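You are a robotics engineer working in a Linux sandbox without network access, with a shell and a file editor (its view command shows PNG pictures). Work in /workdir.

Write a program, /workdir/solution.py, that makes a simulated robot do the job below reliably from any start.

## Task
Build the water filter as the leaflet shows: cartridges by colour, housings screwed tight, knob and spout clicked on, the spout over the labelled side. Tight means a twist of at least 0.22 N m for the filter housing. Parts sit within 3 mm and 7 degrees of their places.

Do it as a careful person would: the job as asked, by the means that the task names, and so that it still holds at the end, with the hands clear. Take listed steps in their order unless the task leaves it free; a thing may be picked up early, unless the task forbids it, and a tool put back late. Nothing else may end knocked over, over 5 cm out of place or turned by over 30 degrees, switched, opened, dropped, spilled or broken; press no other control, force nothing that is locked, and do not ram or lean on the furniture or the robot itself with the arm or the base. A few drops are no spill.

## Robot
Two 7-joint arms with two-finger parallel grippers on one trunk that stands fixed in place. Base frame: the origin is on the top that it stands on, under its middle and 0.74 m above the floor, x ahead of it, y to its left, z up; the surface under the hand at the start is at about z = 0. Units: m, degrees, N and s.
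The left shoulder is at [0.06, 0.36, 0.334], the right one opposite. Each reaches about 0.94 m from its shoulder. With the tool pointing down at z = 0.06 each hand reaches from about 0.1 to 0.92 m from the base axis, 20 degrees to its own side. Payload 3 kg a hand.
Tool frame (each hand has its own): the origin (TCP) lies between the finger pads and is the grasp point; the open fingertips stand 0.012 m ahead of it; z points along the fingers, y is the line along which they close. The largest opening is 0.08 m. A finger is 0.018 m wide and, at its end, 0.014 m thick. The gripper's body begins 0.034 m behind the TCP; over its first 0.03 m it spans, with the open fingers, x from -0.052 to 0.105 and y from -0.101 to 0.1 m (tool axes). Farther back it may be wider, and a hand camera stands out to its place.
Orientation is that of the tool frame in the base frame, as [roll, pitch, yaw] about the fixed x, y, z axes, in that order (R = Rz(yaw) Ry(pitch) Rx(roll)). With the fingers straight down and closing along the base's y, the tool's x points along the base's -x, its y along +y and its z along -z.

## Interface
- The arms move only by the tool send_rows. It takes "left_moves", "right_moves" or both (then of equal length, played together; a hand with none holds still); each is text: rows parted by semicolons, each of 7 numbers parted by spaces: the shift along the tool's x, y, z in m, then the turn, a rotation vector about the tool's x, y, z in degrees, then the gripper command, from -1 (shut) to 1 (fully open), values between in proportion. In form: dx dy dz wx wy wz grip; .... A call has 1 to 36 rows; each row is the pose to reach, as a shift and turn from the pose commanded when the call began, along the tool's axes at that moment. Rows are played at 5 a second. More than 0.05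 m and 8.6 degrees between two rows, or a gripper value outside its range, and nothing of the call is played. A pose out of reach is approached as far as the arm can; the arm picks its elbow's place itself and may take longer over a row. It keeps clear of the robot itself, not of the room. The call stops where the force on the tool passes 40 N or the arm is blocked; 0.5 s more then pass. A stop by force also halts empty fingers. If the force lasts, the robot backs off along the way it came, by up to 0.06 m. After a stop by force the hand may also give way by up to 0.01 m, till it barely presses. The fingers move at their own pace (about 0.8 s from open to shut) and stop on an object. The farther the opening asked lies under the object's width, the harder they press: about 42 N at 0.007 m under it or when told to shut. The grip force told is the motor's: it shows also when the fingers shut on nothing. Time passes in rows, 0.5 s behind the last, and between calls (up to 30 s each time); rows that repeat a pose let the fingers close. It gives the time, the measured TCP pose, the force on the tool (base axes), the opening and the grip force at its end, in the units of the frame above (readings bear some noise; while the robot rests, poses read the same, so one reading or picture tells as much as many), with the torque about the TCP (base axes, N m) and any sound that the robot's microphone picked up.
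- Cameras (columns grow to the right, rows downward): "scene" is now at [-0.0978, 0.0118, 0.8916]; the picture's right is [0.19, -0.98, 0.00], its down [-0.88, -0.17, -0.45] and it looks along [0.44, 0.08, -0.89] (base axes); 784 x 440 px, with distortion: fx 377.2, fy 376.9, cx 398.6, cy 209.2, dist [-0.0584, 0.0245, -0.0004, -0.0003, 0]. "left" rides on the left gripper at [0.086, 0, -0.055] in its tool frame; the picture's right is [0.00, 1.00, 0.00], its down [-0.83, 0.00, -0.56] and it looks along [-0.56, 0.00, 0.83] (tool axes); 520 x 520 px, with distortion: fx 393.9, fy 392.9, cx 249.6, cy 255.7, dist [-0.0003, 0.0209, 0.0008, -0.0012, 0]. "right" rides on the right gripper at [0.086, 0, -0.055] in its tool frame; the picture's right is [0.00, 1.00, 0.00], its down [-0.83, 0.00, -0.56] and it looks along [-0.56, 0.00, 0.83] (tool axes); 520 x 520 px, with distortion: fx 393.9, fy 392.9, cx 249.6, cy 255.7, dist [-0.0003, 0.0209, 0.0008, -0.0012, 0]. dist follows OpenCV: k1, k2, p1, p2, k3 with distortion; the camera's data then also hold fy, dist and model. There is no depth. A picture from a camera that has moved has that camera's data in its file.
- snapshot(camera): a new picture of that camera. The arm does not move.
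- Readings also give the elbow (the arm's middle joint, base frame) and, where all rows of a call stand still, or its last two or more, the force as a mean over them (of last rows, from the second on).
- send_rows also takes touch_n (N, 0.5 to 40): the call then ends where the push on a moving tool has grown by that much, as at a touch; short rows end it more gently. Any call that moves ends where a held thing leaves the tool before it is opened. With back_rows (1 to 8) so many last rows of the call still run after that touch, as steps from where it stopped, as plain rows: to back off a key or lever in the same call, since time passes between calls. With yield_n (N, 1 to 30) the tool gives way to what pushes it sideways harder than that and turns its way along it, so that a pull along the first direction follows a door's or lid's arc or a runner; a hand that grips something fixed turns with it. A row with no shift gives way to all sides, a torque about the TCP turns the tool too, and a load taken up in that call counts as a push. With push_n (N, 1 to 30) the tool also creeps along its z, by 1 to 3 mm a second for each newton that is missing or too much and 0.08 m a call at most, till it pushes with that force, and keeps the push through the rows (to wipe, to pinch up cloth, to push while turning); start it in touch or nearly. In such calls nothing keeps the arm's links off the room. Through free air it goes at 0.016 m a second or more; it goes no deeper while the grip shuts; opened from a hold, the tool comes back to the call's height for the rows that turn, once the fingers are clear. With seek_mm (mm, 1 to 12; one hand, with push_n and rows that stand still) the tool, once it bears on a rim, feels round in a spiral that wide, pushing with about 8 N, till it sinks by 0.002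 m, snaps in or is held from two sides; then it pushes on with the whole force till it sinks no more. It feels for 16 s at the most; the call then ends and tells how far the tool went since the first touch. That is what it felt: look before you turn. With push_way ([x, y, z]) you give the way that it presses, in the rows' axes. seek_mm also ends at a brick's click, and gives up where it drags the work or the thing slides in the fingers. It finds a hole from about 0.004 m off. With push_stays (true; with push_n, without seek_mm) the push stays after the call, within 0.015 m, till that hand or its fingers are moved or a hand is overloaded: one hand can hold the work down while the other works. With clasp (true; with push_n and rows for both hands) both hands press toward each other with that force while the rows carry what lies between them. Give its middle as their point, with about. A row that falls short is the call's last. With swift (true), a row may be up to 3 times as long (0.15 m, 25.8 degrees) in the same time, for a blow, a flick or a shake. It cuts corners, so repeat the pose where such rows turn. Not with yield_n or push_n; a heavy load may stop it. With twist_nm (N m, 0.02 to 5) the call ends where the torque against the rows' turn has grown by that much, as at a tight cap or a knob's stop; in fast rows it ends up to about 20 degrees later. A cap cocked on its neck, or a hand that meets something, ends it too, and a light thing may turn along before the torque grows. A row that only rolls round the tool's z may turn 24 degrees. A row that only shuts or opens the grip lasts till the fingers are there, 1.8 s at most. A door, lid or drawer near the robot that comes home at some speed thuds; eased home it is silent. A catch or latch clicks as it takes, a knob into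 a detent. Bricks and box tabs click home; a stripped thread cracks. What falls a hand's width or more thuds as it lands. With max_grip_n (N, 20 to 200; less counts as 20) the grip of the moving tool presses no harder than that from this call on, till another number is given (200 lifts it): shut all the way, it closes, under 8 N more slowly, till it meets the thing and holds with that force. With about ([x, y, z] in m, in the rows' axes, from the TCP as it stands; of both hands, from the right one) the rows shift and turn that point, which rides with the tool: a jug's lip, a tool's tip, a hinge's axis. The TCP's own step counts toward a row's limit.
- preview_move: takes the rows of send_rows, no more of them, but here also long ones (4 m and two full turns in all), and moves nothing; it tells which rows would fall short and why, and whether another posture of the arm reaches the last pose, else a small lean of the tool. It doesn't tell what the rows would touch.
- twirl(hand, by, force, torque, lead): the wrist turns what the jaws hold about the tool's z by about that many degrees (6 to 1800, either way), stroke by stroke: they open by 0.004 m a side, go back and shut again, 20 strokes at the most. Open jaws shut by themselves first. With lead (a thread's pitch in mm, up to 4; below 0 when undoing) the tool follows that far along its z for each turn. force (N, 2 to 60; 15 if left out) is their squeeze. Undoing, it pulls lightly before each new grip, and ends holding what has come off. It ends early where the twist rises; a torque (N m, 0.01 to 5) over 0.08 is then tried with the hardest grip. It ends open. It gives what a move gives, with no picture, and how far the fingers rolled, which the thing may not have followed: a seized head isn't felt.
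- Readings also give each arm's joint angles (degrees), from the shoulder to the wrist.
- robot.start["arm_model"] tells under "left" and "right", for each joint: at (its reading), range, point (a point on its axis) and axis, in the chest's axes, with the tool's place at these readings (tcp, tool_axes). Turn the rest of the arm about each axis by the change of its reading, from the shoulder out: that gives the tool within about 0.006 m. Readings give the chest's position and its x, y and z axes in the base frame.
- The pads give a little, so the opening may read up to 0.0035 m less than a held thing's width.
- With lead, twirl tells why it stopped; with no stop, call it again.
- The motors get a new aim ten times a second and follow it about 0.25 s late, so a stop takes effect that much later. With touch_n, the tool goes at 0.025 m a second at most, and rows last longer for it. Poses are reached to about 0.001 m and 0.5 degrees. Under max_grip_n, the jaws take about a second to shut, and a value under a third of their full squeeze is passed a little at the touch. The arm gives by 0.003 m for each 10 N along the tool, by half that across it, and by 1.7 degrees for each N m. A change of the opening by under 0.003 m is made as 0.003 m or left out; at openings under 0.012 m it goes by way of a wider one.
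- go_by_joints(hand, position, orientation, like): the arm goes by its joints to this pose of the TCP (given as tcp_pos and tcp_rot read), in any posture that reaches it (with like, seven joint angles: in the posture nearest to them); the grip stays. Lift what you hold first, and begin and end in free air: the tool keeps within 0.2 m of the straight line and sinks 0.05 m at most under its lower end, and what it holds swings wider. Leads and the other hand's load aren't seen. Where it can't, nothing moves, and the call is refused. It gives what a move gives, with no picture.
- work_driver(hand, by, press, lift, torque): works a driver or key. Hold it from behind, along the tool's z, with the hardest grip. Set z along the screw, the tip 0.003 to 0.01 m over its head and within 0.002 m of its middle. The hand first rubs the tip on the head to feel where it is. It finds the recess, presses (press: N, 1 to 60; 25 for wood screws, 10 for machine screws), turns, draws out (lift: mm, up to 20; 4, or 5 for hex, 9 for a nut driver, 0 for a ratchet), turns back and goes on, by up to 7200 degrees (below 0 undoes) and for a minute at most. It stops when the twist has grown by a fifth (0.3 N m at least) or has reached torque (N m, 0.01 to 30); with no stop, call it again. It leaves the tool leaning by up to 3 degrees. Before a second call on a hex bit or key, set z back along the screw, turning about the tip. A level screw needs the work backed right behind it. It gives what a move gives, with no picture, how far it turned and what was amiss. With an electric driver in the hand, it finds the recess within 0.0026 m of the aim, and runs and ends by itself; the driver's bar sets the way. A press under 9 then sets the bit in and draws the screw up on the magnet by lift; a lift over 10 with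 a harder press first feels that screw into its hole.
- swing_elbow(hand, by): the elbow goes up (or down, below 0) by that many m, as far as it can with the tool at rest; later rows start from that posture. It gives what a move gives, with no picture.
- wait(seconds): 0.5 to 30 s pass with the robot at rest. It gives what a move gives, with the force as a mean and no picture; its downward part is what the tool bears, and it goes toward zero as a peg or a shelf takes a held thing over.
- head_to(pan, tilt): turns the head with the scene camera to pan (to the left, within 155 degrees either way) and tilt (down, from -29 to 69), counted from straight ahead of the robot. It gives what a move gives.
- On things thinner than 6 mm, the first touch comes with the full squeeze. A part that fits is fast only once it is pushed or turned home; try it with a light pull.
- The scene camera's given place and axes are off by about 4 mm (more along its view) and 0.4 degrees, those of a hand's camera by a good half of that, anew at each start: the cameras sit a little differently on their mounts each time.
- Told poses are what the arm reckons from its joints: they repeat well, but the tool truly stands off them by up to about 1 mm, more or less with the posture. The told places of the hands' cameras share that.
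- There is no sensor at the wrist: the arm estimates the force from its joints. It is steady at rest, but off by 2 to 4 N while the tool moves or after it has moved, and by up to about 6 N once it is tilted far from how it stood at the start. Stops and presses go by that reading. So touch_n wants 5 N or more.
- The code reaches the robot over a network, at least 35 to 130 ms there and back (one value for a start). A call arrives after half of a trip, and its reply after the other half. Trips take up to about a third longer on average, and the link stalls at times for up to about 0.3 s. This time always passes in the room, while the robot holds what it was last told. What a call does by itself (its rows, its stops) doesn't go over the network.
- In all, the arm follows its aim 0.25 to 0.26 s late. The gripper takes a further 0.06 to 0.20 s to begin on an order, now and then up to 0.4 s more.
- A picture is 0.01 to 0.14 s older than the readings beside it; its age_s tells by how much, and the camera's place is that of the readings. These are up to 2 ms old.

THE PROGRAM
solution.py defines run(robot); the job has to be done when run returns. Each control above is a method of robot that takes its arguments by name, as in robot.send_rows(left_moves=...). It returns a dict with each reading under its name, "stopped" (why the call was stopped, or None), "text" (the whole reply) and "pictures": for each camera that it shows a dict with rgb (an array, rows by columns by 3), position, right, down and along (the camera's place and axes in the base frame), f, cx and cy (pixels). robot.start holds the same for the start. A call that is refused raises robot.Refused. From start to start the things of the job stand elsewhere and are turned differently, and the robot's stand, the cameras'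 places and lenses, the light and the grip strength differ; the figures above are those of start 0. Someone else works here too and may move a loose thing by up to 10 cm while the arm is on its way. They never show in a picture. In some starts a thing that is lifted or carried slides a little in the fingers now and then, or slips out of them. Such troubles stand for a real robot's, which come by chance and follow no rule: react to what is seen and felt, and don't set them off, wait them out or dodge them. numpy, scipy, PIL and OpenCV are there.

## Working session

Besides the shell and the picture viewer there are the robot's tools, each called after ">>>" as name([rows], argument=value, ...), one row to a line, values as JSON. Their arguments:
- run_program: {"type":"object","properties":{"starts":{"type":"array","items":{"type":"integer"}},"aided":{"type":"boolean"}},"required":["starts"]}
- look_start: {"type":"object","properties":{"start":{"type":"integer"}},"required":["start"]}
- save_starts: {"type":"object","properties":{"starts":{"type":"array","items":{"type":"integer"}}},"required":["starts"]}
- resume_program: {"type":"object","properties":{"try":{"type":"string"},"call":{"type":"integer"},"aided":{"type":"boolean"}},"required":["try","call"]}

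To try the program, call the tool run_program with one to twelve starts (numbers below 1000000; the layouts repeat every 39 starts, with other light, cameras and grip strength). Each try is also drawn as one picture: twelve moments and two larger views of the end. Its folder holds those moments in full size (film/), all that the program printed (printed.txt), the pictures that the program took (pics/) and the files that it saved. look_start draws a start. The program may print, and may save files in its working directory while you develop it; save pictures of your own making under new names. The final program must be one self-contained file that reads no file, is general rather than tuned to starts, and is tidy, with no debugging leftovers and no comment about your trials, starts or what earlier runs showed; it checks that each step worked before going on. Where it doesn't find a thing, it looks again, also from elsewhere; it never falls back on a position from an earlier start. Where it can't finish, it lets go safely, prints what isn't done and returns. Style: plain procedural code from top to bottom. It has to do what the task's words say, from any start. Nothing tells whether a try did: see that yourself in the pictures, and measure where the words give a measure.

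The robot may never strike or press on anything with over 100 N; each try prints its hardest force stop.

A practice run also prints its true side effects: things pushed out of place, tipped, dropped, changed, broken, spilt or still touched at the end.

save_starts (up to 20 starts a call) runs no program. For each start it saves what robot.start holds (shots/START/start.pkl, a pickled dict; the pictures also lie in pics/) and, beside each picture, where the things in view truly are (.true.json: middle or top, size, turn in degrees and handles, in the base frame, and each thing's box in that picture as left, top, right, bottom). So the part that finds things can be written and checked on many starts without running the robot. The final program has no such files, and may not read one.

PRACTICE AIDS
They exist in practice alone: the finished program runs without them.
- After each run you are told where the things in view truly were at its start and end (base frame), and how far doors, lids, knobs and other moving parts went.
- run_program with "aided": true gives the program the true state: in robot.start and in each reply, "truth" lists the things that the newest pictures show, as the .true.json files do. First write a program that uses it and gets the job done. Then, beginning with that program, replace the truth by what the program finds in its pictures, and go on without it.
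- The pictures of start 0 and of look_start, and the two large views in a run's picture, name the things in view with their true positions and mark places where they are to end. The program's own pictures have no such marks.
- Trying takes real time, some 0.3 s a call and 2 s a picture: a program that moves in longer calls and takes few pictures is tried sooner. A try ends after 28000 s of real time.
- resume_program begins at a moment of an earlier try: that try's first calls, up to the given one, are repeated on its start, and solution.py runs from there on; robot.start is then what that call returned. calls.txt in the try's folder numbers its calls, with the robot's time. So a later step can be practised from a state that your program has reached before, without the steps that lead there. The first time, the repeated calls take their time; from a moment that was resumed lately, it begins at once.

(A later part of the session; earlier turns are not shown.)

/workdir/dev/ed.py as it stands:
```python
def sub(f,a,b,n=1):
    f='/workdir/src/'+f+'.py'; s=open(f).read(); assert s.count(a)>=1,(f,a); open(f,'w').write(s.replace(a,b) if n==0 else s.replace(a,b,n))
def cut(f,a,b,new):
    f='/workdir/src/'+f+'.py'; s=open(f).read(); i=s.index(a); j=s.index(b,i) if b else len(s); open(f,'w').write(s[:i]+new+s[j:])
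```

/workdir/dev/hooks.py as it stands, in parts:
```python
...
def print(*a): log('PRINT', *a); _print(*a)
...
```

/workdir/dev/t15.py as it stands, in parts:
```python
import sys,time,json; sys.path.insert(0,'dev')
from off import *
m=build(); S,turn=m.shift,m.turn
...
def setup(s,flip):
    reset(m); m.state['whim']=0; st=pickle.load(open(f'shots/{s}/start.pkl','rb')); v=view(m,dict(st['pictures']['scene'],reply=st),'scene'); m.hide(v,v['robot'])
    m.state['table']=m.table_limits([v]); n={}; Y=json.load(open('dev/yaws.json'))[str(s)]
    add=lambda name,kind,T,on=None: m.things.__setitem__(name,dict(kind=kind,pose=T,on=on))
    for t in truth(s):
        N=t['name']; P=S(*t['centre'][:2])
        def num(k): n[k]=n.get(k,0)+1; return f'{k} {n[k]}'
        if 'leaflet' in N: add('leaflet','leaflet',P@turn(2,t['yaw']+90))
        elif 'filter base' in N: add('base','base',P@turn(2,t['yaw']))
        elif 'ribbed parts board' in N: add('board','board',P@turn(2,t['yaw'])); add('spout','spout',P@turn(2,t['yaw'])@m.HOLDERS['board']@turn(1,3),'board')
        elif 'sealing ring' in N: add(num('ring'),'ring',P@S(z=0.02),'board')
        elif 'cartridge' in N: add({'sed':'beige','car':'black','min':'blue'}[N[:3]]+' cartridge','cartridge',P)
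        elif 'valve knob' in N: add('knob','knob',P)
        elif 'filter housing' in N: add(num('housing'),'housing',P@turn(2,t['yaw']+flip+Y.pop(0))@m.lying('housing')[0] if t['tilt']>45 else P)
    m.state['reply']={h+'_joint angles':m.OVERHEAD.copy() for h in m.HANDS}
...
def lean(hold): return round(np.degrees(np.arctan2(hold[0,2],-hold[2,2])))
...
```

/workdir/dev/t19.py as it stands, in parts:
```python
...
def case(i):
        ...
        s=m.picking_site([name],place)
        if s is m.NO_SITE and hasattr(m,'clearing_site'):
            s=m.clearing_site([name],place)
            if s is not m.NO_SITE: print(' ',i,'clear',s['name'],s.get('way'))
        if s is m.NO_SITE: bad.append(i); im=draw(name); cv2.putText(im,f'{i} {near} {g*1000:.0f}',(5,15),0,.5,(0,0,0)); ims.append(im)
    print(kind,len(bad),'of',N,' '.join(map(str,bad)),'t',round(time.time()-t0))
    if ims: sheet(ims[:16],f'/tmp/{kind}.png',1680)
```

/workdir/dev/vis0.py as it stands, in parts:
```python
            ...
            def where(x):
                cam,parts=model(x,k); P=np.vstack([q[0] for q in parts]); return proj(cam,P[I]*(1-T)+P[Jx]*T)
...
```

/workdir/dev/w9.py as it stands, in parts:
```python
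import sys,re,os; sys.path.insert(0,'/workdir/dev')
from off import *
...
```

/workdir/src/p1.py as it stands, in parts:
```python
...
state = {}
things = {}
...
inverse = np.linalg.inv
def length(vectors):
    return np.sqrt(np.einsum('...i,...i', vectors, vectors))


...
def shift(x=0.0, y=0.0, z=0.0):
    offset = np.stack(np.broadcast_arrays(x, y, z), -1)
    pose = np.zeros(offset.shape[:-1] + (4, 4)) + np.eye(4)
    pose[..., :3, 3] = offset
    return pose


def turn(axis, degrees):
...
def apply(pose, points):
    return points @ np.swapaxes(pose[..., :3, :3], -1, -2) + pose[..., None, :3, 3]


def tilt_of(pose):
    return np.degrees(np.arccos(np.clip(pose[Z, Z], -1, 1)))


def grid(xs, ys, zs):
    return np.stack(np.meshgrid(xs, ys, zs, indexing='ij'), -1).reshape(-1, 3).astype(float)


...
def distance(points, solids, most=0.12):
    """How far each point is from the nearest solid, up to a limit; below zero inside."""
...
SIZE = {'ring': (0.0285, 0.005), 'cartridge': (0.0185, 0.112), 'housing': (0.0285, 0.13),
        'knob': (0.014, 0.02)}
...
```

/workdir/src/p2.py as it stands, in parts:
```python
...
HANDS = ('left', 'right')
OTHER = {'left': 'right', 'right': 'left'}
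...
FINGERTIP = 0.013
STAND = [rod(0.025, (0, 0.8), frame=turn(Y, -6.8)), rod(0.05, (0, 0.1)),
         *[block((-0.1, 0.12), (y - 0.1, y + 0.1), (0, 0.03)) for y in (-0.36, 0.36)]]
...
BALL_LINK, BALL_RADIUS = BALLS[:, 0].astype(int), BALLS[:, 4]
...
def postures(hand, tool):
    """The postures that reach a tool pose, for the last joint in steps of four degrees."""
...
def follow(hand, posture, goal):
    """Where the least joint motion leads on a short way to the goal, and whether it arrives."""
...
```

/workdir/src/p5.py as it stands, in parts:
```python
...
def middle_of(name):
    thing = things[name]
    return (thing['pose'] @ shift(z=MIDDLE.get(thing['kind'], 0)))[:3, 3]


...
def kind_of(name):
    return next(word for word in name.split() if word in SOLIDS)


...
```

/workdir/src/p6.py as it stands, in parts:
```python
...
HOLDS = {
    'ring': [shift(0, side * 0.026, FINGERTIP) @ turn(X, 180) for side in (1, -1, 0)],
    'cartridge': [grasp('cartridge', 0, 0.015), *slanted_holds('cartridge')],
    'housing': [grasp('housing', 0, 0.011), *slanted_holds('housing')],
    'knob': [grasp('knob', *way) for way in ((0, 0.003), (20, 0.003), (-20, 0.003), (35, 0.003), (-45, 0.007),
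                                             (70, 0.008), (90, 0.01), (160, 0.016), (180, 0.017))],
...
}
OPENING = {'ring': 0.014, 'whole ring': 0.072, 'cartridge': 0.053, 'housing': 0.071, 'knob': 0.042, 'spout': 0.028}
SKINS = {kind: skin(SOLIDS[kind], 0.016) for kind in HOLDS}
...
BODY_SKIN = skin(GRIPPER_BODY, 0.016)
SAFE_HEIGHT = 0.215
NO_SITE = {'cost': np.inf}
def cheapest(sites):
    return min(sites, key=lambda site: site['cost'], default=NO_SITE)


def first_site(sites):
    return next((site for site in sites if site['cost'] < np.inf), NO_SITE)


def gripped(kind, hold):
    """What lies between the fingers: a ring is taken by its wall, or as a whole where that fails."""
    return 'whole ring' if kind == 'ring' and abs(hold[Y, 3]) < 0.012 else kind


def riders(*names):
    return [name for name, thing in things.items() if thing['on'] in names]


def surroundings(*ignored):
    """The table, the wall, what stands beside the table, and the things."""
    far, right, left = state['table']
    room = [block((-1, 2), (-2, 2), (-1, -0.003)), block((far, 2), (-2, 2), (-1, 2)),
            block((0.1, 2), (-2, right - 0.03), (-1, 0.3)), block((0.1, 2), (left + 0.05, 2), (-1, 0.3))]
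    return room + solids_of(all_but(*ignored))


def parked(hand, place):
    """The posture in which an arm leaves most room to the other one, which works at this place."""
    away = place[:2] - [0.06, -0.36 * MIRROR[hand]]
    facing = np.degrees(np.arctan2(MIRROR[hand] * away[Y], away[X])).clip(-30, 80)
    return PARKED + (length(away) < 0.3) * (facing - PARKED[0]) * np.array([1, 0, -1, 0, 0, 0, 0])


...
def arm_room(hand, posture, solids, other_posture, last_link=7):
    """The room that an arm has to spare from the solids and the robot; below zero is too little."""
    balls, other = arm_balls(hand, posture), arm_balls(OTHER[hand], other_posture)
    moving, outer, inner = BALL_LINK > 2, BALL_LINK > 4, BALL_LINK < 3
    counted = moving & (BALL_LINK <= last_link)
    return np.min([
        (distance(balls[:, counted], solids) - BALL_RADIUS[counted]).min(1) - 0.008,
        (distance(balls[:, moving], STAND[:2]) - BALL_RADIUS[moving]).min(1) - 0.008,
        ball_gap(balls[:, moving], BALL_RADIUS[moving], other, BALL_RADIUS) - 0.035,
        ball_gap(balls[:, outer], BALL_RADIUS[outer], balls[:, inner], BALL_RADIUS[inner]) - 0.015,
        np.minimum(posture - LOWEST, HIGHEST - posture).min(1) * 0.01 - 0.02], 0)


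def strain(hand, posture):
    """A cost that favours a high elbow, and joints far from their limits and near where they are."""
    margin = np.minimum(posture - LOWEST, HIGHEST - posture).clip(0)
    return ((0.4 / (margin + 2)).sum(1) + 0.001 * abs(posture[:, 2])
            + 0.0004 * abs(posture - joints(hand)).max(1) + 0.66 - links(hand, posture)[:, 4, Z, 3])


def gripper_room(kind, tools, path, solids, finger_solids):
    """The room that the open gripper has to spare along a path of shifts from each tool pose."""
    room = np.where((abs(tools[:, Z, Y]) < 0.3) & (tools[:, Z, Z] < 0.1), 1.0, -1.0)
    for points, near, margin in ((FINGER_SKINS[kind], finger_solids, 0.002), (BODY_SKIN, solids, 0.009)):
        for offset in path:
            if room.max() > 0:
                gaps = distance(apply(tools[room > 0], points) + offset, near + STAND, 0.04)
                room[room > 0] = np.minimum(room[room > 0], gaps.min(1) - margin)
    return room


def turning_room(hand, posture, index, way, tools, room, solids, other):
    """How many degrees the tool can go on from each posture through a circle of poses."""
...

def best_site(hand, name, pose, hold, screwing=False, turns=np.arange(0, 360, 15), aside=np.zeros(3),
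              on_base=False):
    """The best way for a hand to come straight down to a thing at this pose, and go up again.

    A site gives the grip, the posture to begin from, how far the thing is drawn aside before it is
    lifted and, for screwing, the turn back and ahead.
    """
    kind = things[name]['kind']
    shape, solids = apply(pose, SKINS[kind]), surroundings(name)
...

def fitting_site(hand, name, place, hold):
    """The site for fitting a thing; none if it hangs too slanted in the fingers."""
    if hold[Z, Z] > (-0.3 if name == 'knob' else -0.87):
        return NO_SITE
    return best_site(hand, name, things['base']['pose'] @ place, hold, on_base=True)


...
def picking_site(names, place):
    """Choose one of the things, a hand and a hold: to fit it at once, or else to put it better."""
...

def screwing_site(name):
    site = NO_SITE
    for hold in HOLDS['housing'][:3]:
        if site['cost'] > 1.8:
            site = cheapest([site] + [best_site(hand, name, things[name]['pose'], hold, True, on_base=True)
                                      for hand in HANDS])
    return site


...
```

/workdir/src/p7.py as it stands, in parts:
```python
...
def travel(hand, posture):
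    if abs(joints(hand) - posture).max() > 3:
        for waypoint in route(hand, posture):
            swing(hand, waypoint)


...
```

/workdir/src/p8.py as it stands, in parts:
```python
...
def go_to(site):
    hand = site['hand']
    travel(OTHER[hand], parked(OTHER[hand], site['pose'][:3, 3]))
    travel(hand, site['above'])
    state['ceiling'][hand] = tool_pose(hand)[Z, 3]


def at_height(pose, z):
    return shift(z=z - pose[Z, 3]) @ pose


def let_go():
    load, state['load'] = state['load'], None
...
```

View /tmp/cartridge.png

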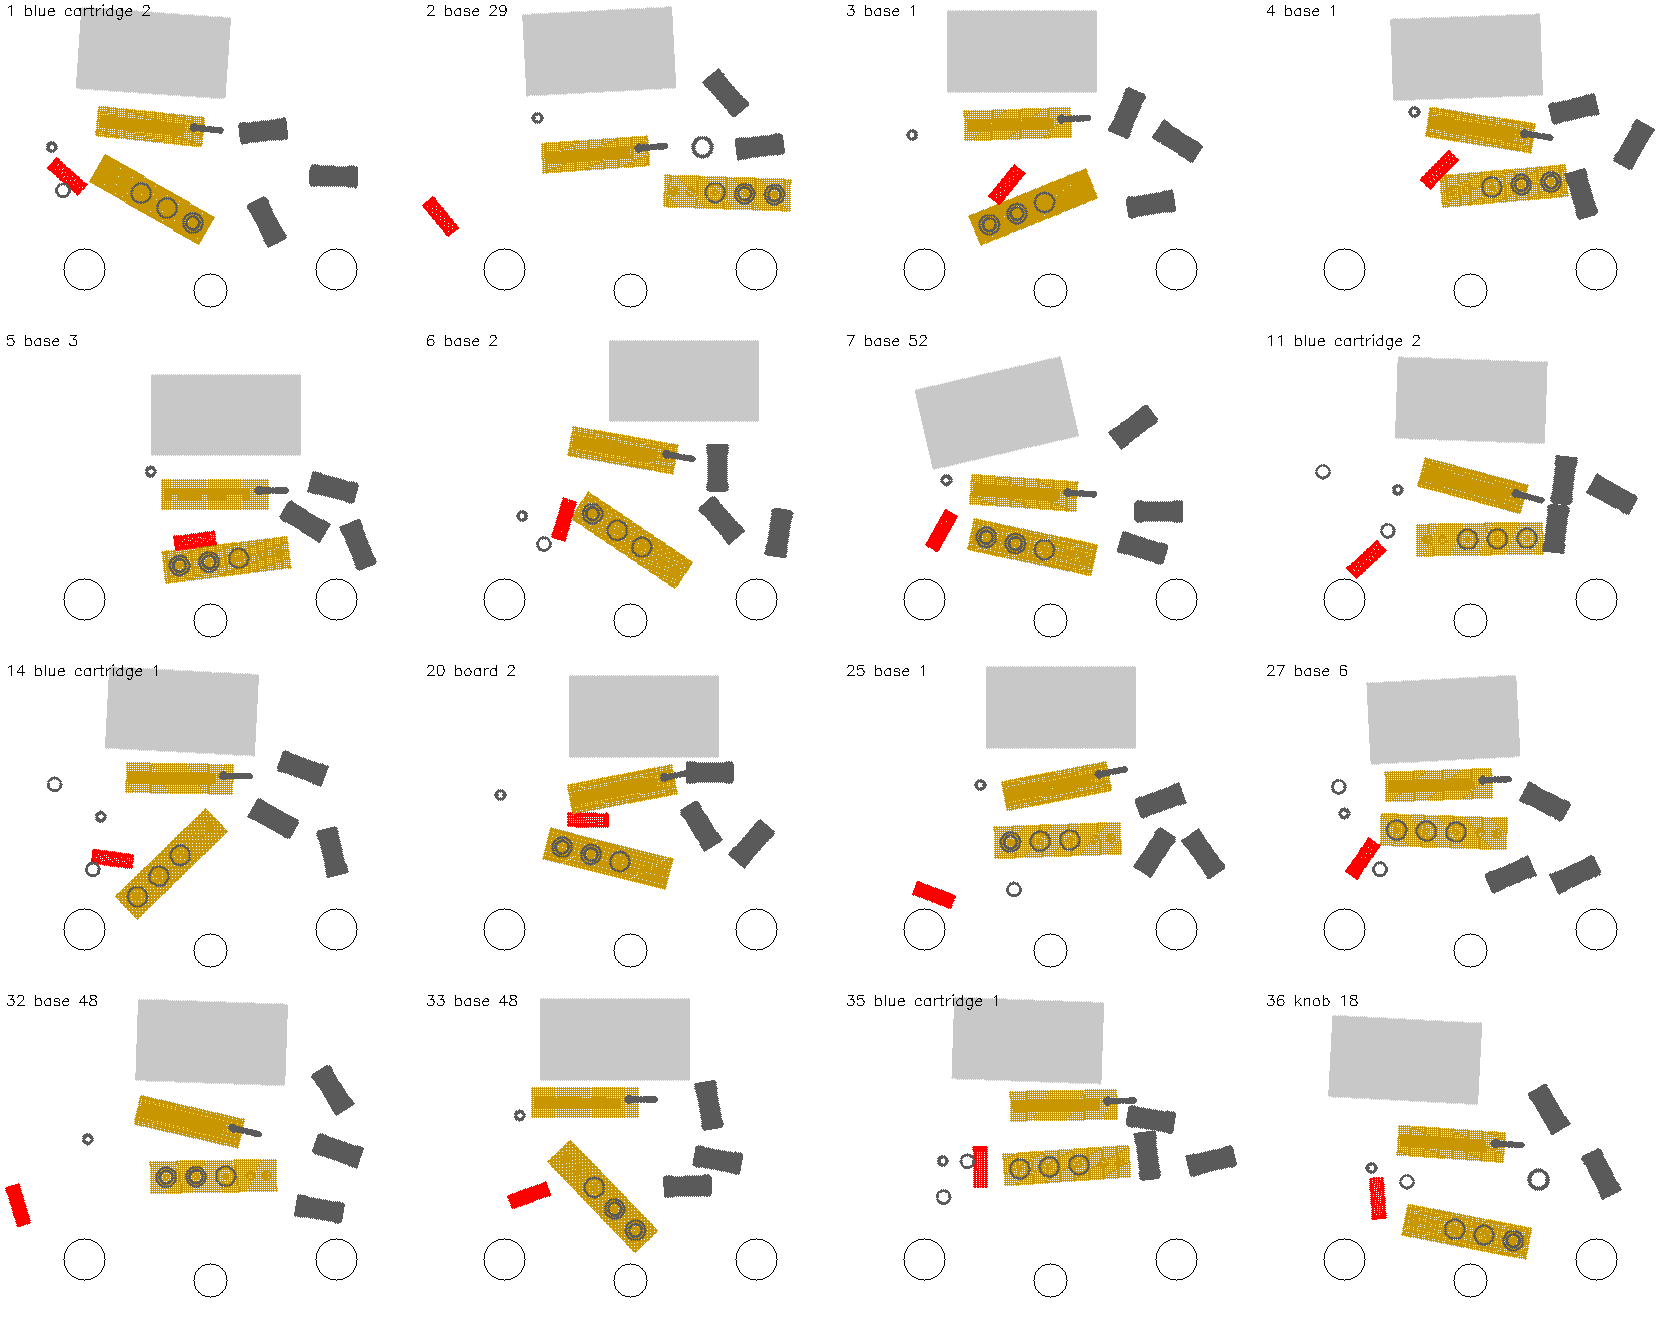

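View /tmp/spout.png

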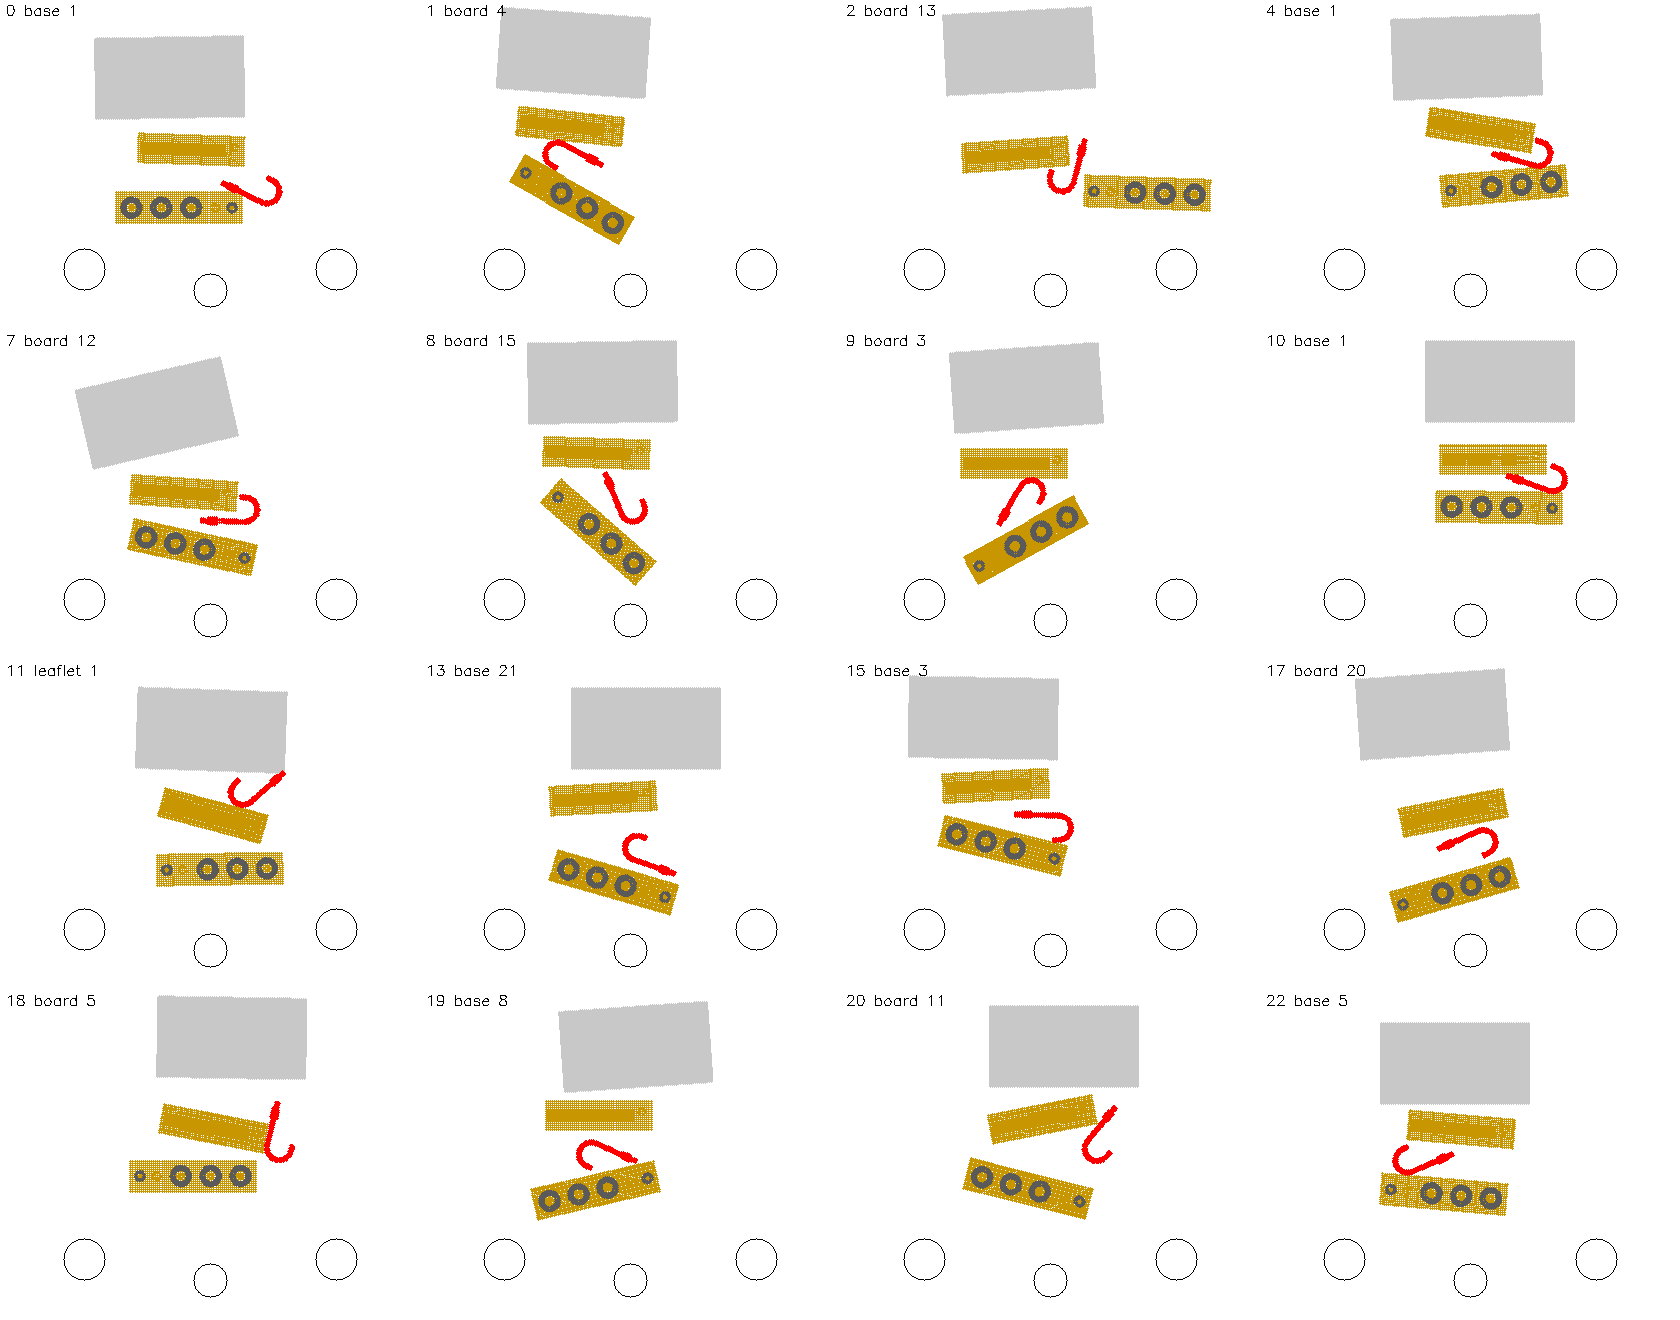

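```bash
cd /workdir; python3 - <<'E'
import cv2,numpy as np
a,b,c=[cv2.imread(f'/tmp/{k}.png') for k in('knob','housing','ring')]
cv2.imwrite('/tmp/s.png',cv2.resize(np.vstack([a[:660],b[:990],c[:330]]),None,fx=.75,fy=.75,interpolation=cv2.INTER_AREA))
E
```

```text
(no output)
```

View /tmp/s.png

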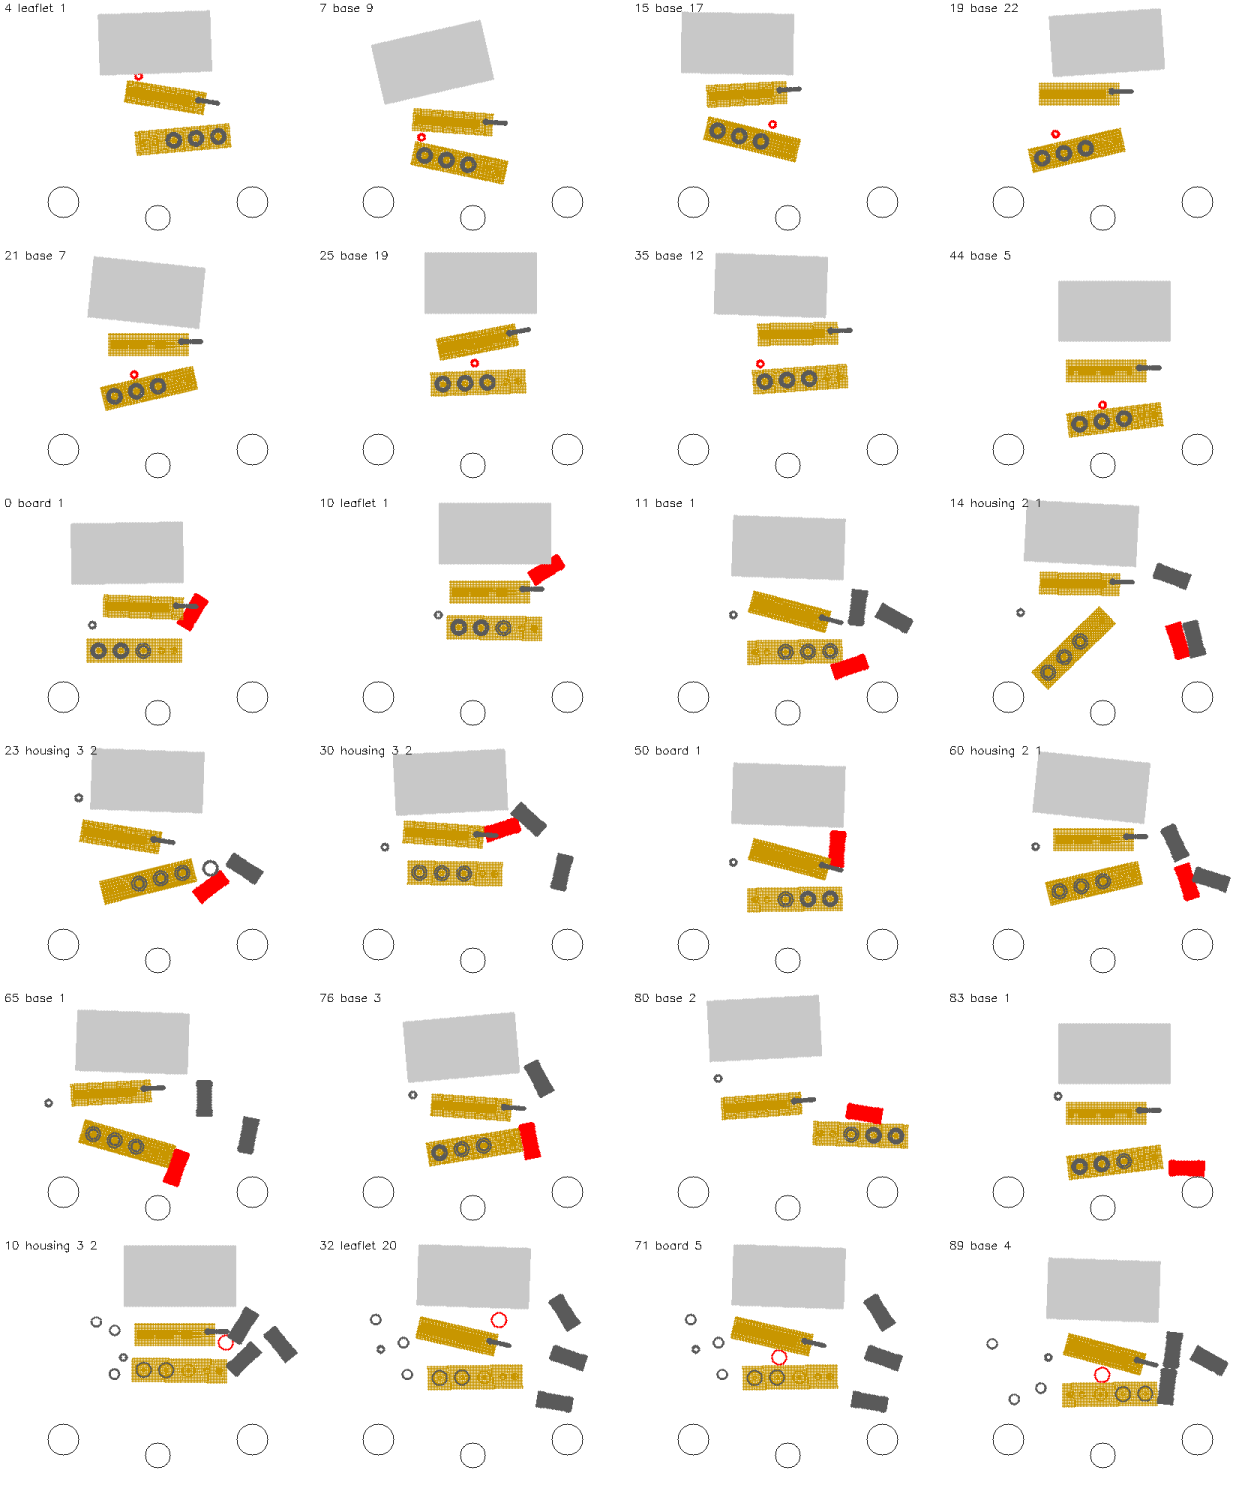

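```bash
cd /workdir; cat > dev/t20.py <<'E'
import sys; sys.path.insert(0,'dev')
from t19 import *
for i in map(int,sys.argv[3:]):
    name,place,near,g=case(i); P=m.things[name]['pose']; sol=m.surroundings(name); out=[]
    print(i,m.middle_of(name).round(3),near)
    for j,hold in enumerate(m.HOLDS[kind]):
        tools=P@turn(2,np.arange(0,360,15) if kind in m.SIZE else np.array([0]))@m.inverse(hold)
        room=m.gripper_room(m.gripped(kind,hold),tools,m.grid(0,0,[0,.03,.06,.12,.2]),sol,sol)
        if room.max()>0:
            s=''
            for h in m.HANDS:
                Q=np.vstack([m.postures(h,t) for t in tools[room>0]])
                sp=m.arm_room(h,Q,sol,m.parked(m.OTHER[h],P[:3,3]),6).max() if len(Q) else -1
                s+=' %s:%d,%.3f,%.1f'%(h[0],len(Q),sp,m.best_site(h,name,P,hold)['cost'])
            print('    hold',j,lean(hold),'room %.3f'%room.max(),s)
E
OMP_NUM_THREADS=1 python3 dev/t20.py cartridge 0 2 7 32 33 4 25 11
```

```text
2 [0.209 0.541 0.018] base
    hold 12 -90 room 0.005  l:50,-0.023,inf r:0,-1.000,inf
    hold 14 120 room 0.001  l:0,-1.000,inf r:0,-1.000,inf
7 [0.255 0.31  0.018] base
    hold 10 -90 room 0.003  l:55,-0.015,inf r:18,-0.035,inf
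    hold 11 90 room 0.008  l:51,0.018,inf r:29,-0.002,inf
    hold 12 -90 room 0.008  l:40,-0.047,inf r:17,-0.067,inf
    hold 14 120 room 0.005  l:0,-1.000,inf r:25,-0.095,inf
32 [0.213 0.548 0.018] base
33 [0.241 0.289 0.018] base
    hold 9 90 room 0.008  l:60,0.020,inf r:30,-0.000,inf
    hold 10 -90 room 0.008  l:60,0.011,inf r:19,-0.009,inf
    hold 11 90 room 0.008  l:52,-0.010,inf r:29,-0.030,inf
    hold 12 -90 room 0.008  l:48,-0.022,inf r:15,-0.042,inf
    hold 13 -105 room 0.007  l:39,-0.033,inf r:10,-0.053,inf
4 [0.343 0.087 0.018] base
25 [0.157 0.331 0.018] base
    hold 6 75 room 0.007  l:45,-0.060,inf r:11,-0.091,inf
    hold 7 90 room 0.005  l:11,-0.074,inf r:24,-0.094,inf
    hold 8 90 room 0.001  l:4,-0.089,inf r:28,-0.109,inf
11 [0.173 0.295 0.018] blue cartridge
    hold 9 90 room 0.008  l:17,-0.078,inf r:19,-0.098,inf
```

```bash
cd /workdir; cat > /tmp/e.py <<'E'
import sys; sys.path.insert(0,'/workdir/dev')
from ed import *
cut('p6','def best_site(','def fitting_site(','''def arm_site(hand, tools, room, solids, rises, enough, aside, screwing=False):
    """The best of these tool poses for an arm to come straight down to, move aside from, and go up.

    A site gives the posture to begin from, at one of the rises that are high enough, and for
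    screwing the turn back and ahead.
    """
    other = parked(OTHER[hand], tools[:, :3, 3].mean(0))
    found = [postures(hand, tool) if spare > 0 else np.zeros((0, 7)) for tool, spare in zip(tools, room)]
    index, low = np.repeat(np.arange(len(tools)), [len(some) for some in found]), np.vstack(found)
    if not len(low):
        return NO_SITE
    whim = state['whim'] * (state['random'].random(len(tools)) + state['random'].random())
    cost = (0.002 / (abs(room) + 0.002) + abs(tools[:, Z, Y]) + whim)[index] + strain(hand, low)
    best = np.argsort(cost)[:400]
    spare = arm_room(hand, low[best], solids, other, 6)
    order = np.argsort(cost[best] + 0.002 / spare.clip(1e-9))[:40]
    index, low, cost, spare = index[best[order]], low[best[order]], cost[best[order]], spare[order]
    back = ahead = 0 * cost
    if screwing:
        back, ahead = (turning_room(hand, low, index, way, tools, room, solids, other) for way in (1, -1))
        cost += 100 / (back + ahead + 1e-9)

    def step(posture, offset):
        posture, arrived = follow(hand, posture, shift(*offset) @ tools[index])
        spare[:] = np.minimum(spare, arm_room(hand, posture, solids, other, 6)) * arrived
        return posture

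    site, high, beside = NO_SITE, low, low
    for part in (0.25, 0.5, 0.75, 1) if aside.any() else ():
        beside = step(beside, part * aside)
    for offset, will_do in zip(rises[1:], enough[1:]):
        if spare.max() <= 0:
            break
        high = step(high, offset)
        if aside.any():
            beside = step(beside, offset + aside)
        free = will_do & (spare > 0) & (arm_room(hand, high, solids, other) > -0.005)
        total = (cost + 0.002 / (spare.clip(0) + 0.003) + 0.5 * strain(hand, high)
                 + 10 * (rises[-1] - offset)[Z] + np.where(free, 0, np.inf))
        best = total.argmin()
        if total[best] < min(site['cost'], 5):
            site = {'cost': total[best], 'hand': hand, 'tool': tools[index[best]], 'above': high[best],
                    'aside': aside, 'other': other, 'back': back[best], 'ahead': ahead[best]}
    return site


def about_thing(site, name, pose, hold):
    if site is NO_SITE:
        return site
    return dict(site, name=name, pose=pose, hold=hold, grip=inverse(pose) @ site['tool'])


def best_site(hand, name, pose, hold, screwing=False, turns=np.arange(0, 360, 15), aside=np.zeros(3),
              on_base=False):
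    """The best site for a hand to hold a thing at this pose, and to draw it aside before lifting."""
    kind = things[name]['kind']
    shape, solids = apply(pose, SKINS[kind]), surroundings(name)
    rises = grid(0, 0, np.linspace(0, 0.1 if screwing else SAFE_HEIGHT - shape[:, Z].min(), 7))
    enough = rises[:, Z] > 0.07
    way_out = np.vstack([rises[1:] + aside, *[part * aside + [0, 0, 0.006] for part in (0.5, 1) if aside.any()]])
    if not screwing:
        above = surroundings(name, *['base', *riders('base')] * on_base)
        if distance(shape + way_out[:, None], above, 0.01).min() < 0.003:
            return NO_SITE
        enough &= distance(shape + aside + rises[:, None], solids, 0.03).min(1) > 0.02
    tools = pose @ turn(Z, turns if kind in SIZE else [0]) @ inverse(hold)
    room = gripper_room(gripped(kind, hold), tools, [*rises[[0, 1, 2, 4, 6]], *way_out[:len(way_out) * aside.any()]],
                        solids, surroundings(name, *['base'] * on_base))
    return about_thing(arm_site(hand, tools, room, solids, rises, enough, aside, screwing), name, pose, hold)


''')
sub('p6','def screwing_site(name):','''def shoves(name):
    """Ways to push a thing with the shut fingers, as (site, room that the thing has afterwards)."""
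    pose, kind, middle = things[name]['pose'], kind_of(name), middle_of(name)
    shape, solids = apply(pose, SKINS[kind]), surroundings(name)
    around, with_it = solids[1:] + STAND, surroundings()
    rolls = kind != 'ring' and tilt_of(pose) > 45
    yaws = np.degrees(np.arctan2(pose[Y, Z], pose[X, Z])) + np.arange(0, 360, 90 if rolls else 30)
    rises = grid(0, 0, np.linspace(0, 0.18, 7))
    for way, far in itertools.product(turn(Z, yaws)[:, :3, X], (0.04, 0.08, 0.12, 0.17)):
        gaps = distance(shape + np.linspace(0.01, far, 9)[:, None, None] * way + [0, 0, 0.003], around)
        if gaps.min() < min(distance(shape, around).min(), 0.002) - 0.003:
            continue
        behind = 0 if kind == 'ring' else ((middle - shape) @ way).max() + 0.02
        start = at_height(shift(*middle - behind * way), max(middle[Z] - 0.005, shape[:, Z].min() + FINGERTIP + 0.002))
        tools = np.vstack([start @ turn(Z, yaws[0] + np.arange(0, 360, 30)) @ turn(Y, lean) @ turn(X, 180)
                           for lean in (0, 20, -20, 40, -40)])
        aside = (far + 0.008) * way
        room = np.minimum(gripper_room('nothing', tools, rises, with_it, with_it),
                          gripper_room('nothing', tools, [*np.linspace(0 * way, aside, 7), *rises + aside],
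                                       solids, solids))
        site = cheapest(arm_site(hand, tools, room, solids, rises, rises[:, Z] > 0.07, aside) for hand in HANDS)
        if site is not NO_SITE:
            yield about_thing(dict(site, shoved=shift(*far * way) @ pose, room=gaps[-1].mean()), name, pose, None)


def shoving_site(names, place):
    """A site for pushing one of the things to where a hand can take it, or at least to more room."""
    sites = sorted((site for name in names for site in shoves(name)),
                   key=lambda site: 0.03 * site['cost'] + 0.1 * length(site['aside']) - site['room'])
    for site in sites[:12]:
        things[site['name']]['pose'] = site['shoved']
        taken = picking_site([site['name']], place) is not NO_SITE
        things[site['name']]['pose'] = site['pose']
        if taken:
            return site
    return first_site(sites)


def screwing_site(name):''')
sub('p6',"OPENING = {'ring'","OPENING = {'nothing': 0, 'ring'")
sub('p8',"    travel(OTHER[hand], parked(OTHER[hand], site['pose'][:3, 3]))","    travel(OTHER[hand], site['other'])")
sub('p8','''def at_height(pose, z):
    return shift(z=z - pose[Z, 3]) @ pose


''','')
sub('p1','def tilt_of(pose):','''def at_height(pose, z):
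    return shift(z=z - pose[Z, 3]) @ pose


def tilt_of(pose):''')
s=open('/workdir/dev/t19.py').read()
s=s.replace("""        if s is m.NO_SITE and hasattr(m,'clearing_site'):
            s=m.clearing_site([name],place)
            if s is not m.NO_SITE: print(' ',i,'clear',s['name'],s.get('way'))
""","""        if s is m.NO_SITE and kind=='housing': s=m.picking_site([n for n in m.things if 'housing' in n and m.things[n]['on']!='base'],place)
        for k in range(2):
            if s is m.NO_SITE and kind!='spout':
                z=m.shoving_site([name],place)
                if z is m.NO_SITE: break
                m.things[name]['pose']=z['shoved']; s=m.picking_site([name],place); shoved+=[i]*(s is not m.NO_SITE)
""").replace("bad=[];","bad=[]; shoved=[];").replace("'t',round","'shoved',len(shoved),'t',round")
open('/workdir/dev/t19.py','w').write(s)
E
python3 /tmp/e.py; export OMP_NUM_THREADS=1; (python3 dev/t19.py cartridge 100; ) > /tmp/a.txt 2>&1 & (python3 dev/t19.py ring 100; python3 dev/t19.py housing 100; python3 dev/t19.py knob 100) >/tmp/b.txt 2>&1; wait; cat /tmp/a.txt /tmp/b.txt
```

```text
cartridge 30 of 100 1 2 3 4 5 6 11 14 20 25 27 32 35 36 37 42 43 47 52 57 59 73 74 77 83 84 90 91 95 99 shoved 3 t 136
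ring 4 of 100 10 32 71 89 shoved 0 t 47
housing 7 of 100 0 10 50 80 83 86 89 shoved 0 t 164
knob 14 of 100 4 7 15 19 21 25 35 44 55 60 66 84 90 99 shoved 0 t 72
```

```bash
cd /workdir; cat > dev/t21.py <<'E'
import sys; sys.path.insert(0,'dev')
from t19 import *
g0=m.gripper_room; a0=m.arm_site; L=[]
def g(*a):
    r=g0(*a); L.append('%d'%(r>0).sum()); return r
def a(hand,tools,room,*x):
    s=a0(hand,tools,room,*x); L.append('%s[%d]%.1f'%(hand[0],(room>0).sum(),s['cost'])+(' '+str(x[3].round(2))+'\n   ')*(hand=='right')); return s
m.gripper_room=g; m.arm_site=a
for i in map(int,sys.argv[3:]):
    name,place,near,gp=case(i); L.clear(); print(i,near); list(m.shoves(name)); print('   ',' '.join(L))
E
OMP_NUM_THREADS=1 python3 dev/t21.py cartridge 0 3 4 5 32
```

```text
3 base
    0 0 l[0]inf r[0]inf [ 0.04 -0.03  0.  ]
    0 0 l[0]inf r[0]inf [ 0.07 -0.06  0.  ]
    0 0 l[0]inf r[0]inf [0.03 0.04 0.  ]
    0 0 l[0]inf r[0]inf [0.06 0.07 0.  ]
    0 0 l[0]inf r[0]inf [0.08 0.1  0.  ]
   
4 base
    3 6 l[0]inf r[0]inf [-0.03  0.03  0.  ]
    3 2 l[0]inf r[0]inf [-0.06  0.06  0.  ]
    3 3 l[0]inf r[0]inf [-0.09  0.09  0.  ]
    3 2 l[0]inf r[0]inf [-0.13  0.12  0.  ]
    5 12 l[0]inf r[0]inf [ 0.03 -0.03  0.  ]
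    0 0 l[0]inf r[0]inf [0.03 0.03 0.  ]
   
5 base
    0 0 l[0]inf r[0]inf [-0.01  0.05  0.  ]
    0 0 l[0]inf r[0]inf [-0.01  0.09  0.  ]
    0 0 l[0]inf r[0]inf [-0.02  0.13  0.  ]
    0 0 l[0]inf r[0]inf [-0.02  0.18  0.  ]
    0 0 l[0]inf r[0]inf [ 0.01 -0.05  0.  ]
    0 0 l[0]inf r[0]inf [ 0.01 -0.09  0.  ]
    0 0 l[0]inf r[0]inf [ 0.02 -0.13  0.  ]
    0 0 l[0]inf r[0]inf [ 0.02 -0.18  0.  ]
    0 0 l[0]inf r[0]inf [0.05 0.01 0.  ]
   
32 base
    0 6 l[0]inf r[0]inf [0.05 0.01 0.  ]
    0 3 l[0]inf r[0]inf [0.08 0.03 0.  ]
    0 3 l[0]inf r[0]inf [0.12 0.04 0.  ]
    0 1 l[0]inf r[0]inf [0.17 0.05 0.  ]
    17 6 l[5]inf r[5]inf [-0.01  0.05  0.  ]
    0 2 l[0]inf r[0]inf [-0.05 -0.01  0.  ]
    0 2 l[0]inf r[0]inf [-0.08 -0.03  0.  ]
    0 1 l[0]inf r[0]inf [-0.12 -0.04  0.  ]
    0 0 l[0]inf r[0]inf [-0.17 -0.05  0.  ]
    0 0 l[0]inf r[0]inf [ 0.01 -0.05  0.  ]
    0 0 l[0]inf r[0]inf [ 0.03 -0.08  0.  ]
    0 0 l[0]inf r[0]inf [ 0.04 -0.12  0.  ]
    0 0 l[0]inf r[0]inf [ 0.05 -0.17  0.  ]
   
```

```bash
cd /workdir; cat > /tmp/e.py <<'E'
import sys; sys.path.insert(0,'/workdir/dev')
from ed import *
cut('p6','def shoves(name):','def shoving_site(','''def shoves(name):
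    """Sites for pushing a thing with the shut fingers: a ring from inside, others from behind."""
    pose, kind, middle = things[name]['pose'], kind_of(name), middle_of(name)
    shape, solids, with_it = apply(pose, SKINS[kind]), surroundings(name), surroundings()
    around, rises = solids[1:] + STAND, grid(0, 0, np.linspace(0, 0.18, 7))
    rolls = kind != 'ring' and tilt_of(pose) > 45
    axis = np.degrees(np.arctan2(pose[Y, Z], pose[X, Z]))
    for yaw in range(0, 360, 90 if rolls else 30):
        frame = shift(*middle) @ turn(Z, axis + yaw)
        way, lengthwise = frame[:3, X], rolls and yaw % 180 == 0
        behind = 0 if kind == 'ring' else ((middle - shape) @ way).max() + 0.019
        height = FINGERTIP + (0.4 * SIZE[kind][0] if lengthwise else 0)
        starts = frame @ shift(-behind, np.array([0, -1, 1]) * (0.03 if rolls and not lengthwise else 0.007), height)
        leans = turn(Y, np.array([0, 20, -20, 40, 60]))[:, None] @ turn(X, 180)
        tools = (starts[:, None, None, None] @ turn(Z, np.arange(0, 360, 15))[:, None, None] @ leans).reshape(-1, 4, 4)
        room = gripper_room('nothing', tools, rises, with_it, with_it)
        for far in np.arange(0.03, 0.19, 0.03):
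            aside = (far + 0.007) * way
            tools, room = tools[room > 0], room[room > 0]
            gaps = distance(shape + far * way + [0, 0, 0.003], around)
            if not len(tools) or gaps.min() < -0.002:
                break
            room = np.minimum(room, gripper_room('nothing', tools, [aside - 0.015 * way, aside], solids, solids))
            ending = np.minimum(room, gripper_room('nothing', tools, rises + aside, solids, solids))
            site = cheapest(arm_site(hand, tools, ending, solids, rises, rises[:, Z] > 0.07, aside) for hand in HANDS)
            if site is not NO_SITE:
                yield about_thing(dict(site, shoved=shift(*far * way) @ pose, room=gaps.mean()), name, pose, None)


''')
sub('p6',"(BODY_SKIN, solids, 0.009)","(BODY_SKIN, solids, 0.009 - 0.004 * state['daring'])")
sub('p6',"other, BALL_RADIUS) - 0.035,","other, BALL_RADIUS) - 0.035 + 0.015 * state['daring'],")
sub('p6',"BALL_RADIUS[inner]) - 0.015,\n        np.min","BALL_RADIUS[inner]) - 0.015 + 0.02 * state['daring'],\n        np.min")
s=open('/workdir/dev/t15.py').read().replace("m.state['whim']=0;","m.state['whim']=0; m.state['daring']=int(os.environ.get('DARE',0));").replace("import sys,","import os,sys,"); open('/workdir/dev/t15.py','w').write(s)
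s=open('/workdir/dev/t19.py').read()
s=s.replace("        for k in range(2):\n","""        if s is m.NO_SITE and kind=='cartridge':
            keep={n:dict(t) for n,t in m.things.items()}
            for c,x in zip(m.COLOURS,m.NECKS):
                n=c+' cartridge'
                if n!=name and m.things[n]['on']!='base' and m.picking_site([n],S(x,0,.037)) is not m.NO_SITE: m.things[n].update(pose=m.things['base']['pose']@S(x,0,.037),on='base')
            s=m.picking_site([name],place); later+=[i]*(s is not m.NO_SITE)
            m.things.update(keep)
        for k in range(2):
""").replace("bad=[];","bad=[]; later=[];").replace("'t',round","'later',len(later),'t',round")
open('/workdir/dev/t19.py','w').write(s)
E
python3 /tmp/e.py; export OMP_NUM_THREADS=1; (python3 dev/t19.py cartridge 0 1 2 3 4 5 6 7 11 14 20 25 27 32 33 35 36 37 42 43 47 52 57 59 73 74 77 83 84 87 90 91 95 99) > /tmp/a.txt 2>&1 & (DARE=1 python3 dev/t19.py cartridge 0 1 2 3 4 5 6 7 11 14 20 25 27 32 33 35 36 37 42 43 47 52 57 59 73 74 77 83 84 87 90 91 95 99) >/tmp/b.txt 2>&1; wait; cat /tmp/a.txt /tmp/b.txt
```

```text
cartridge 8 of 0 2 25 32 43 59 73 83 95 shoved 12 later 13 t 216
cartridge 5 of 0 25 43 59 73 95 shoved 11 later 10 t 207
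```

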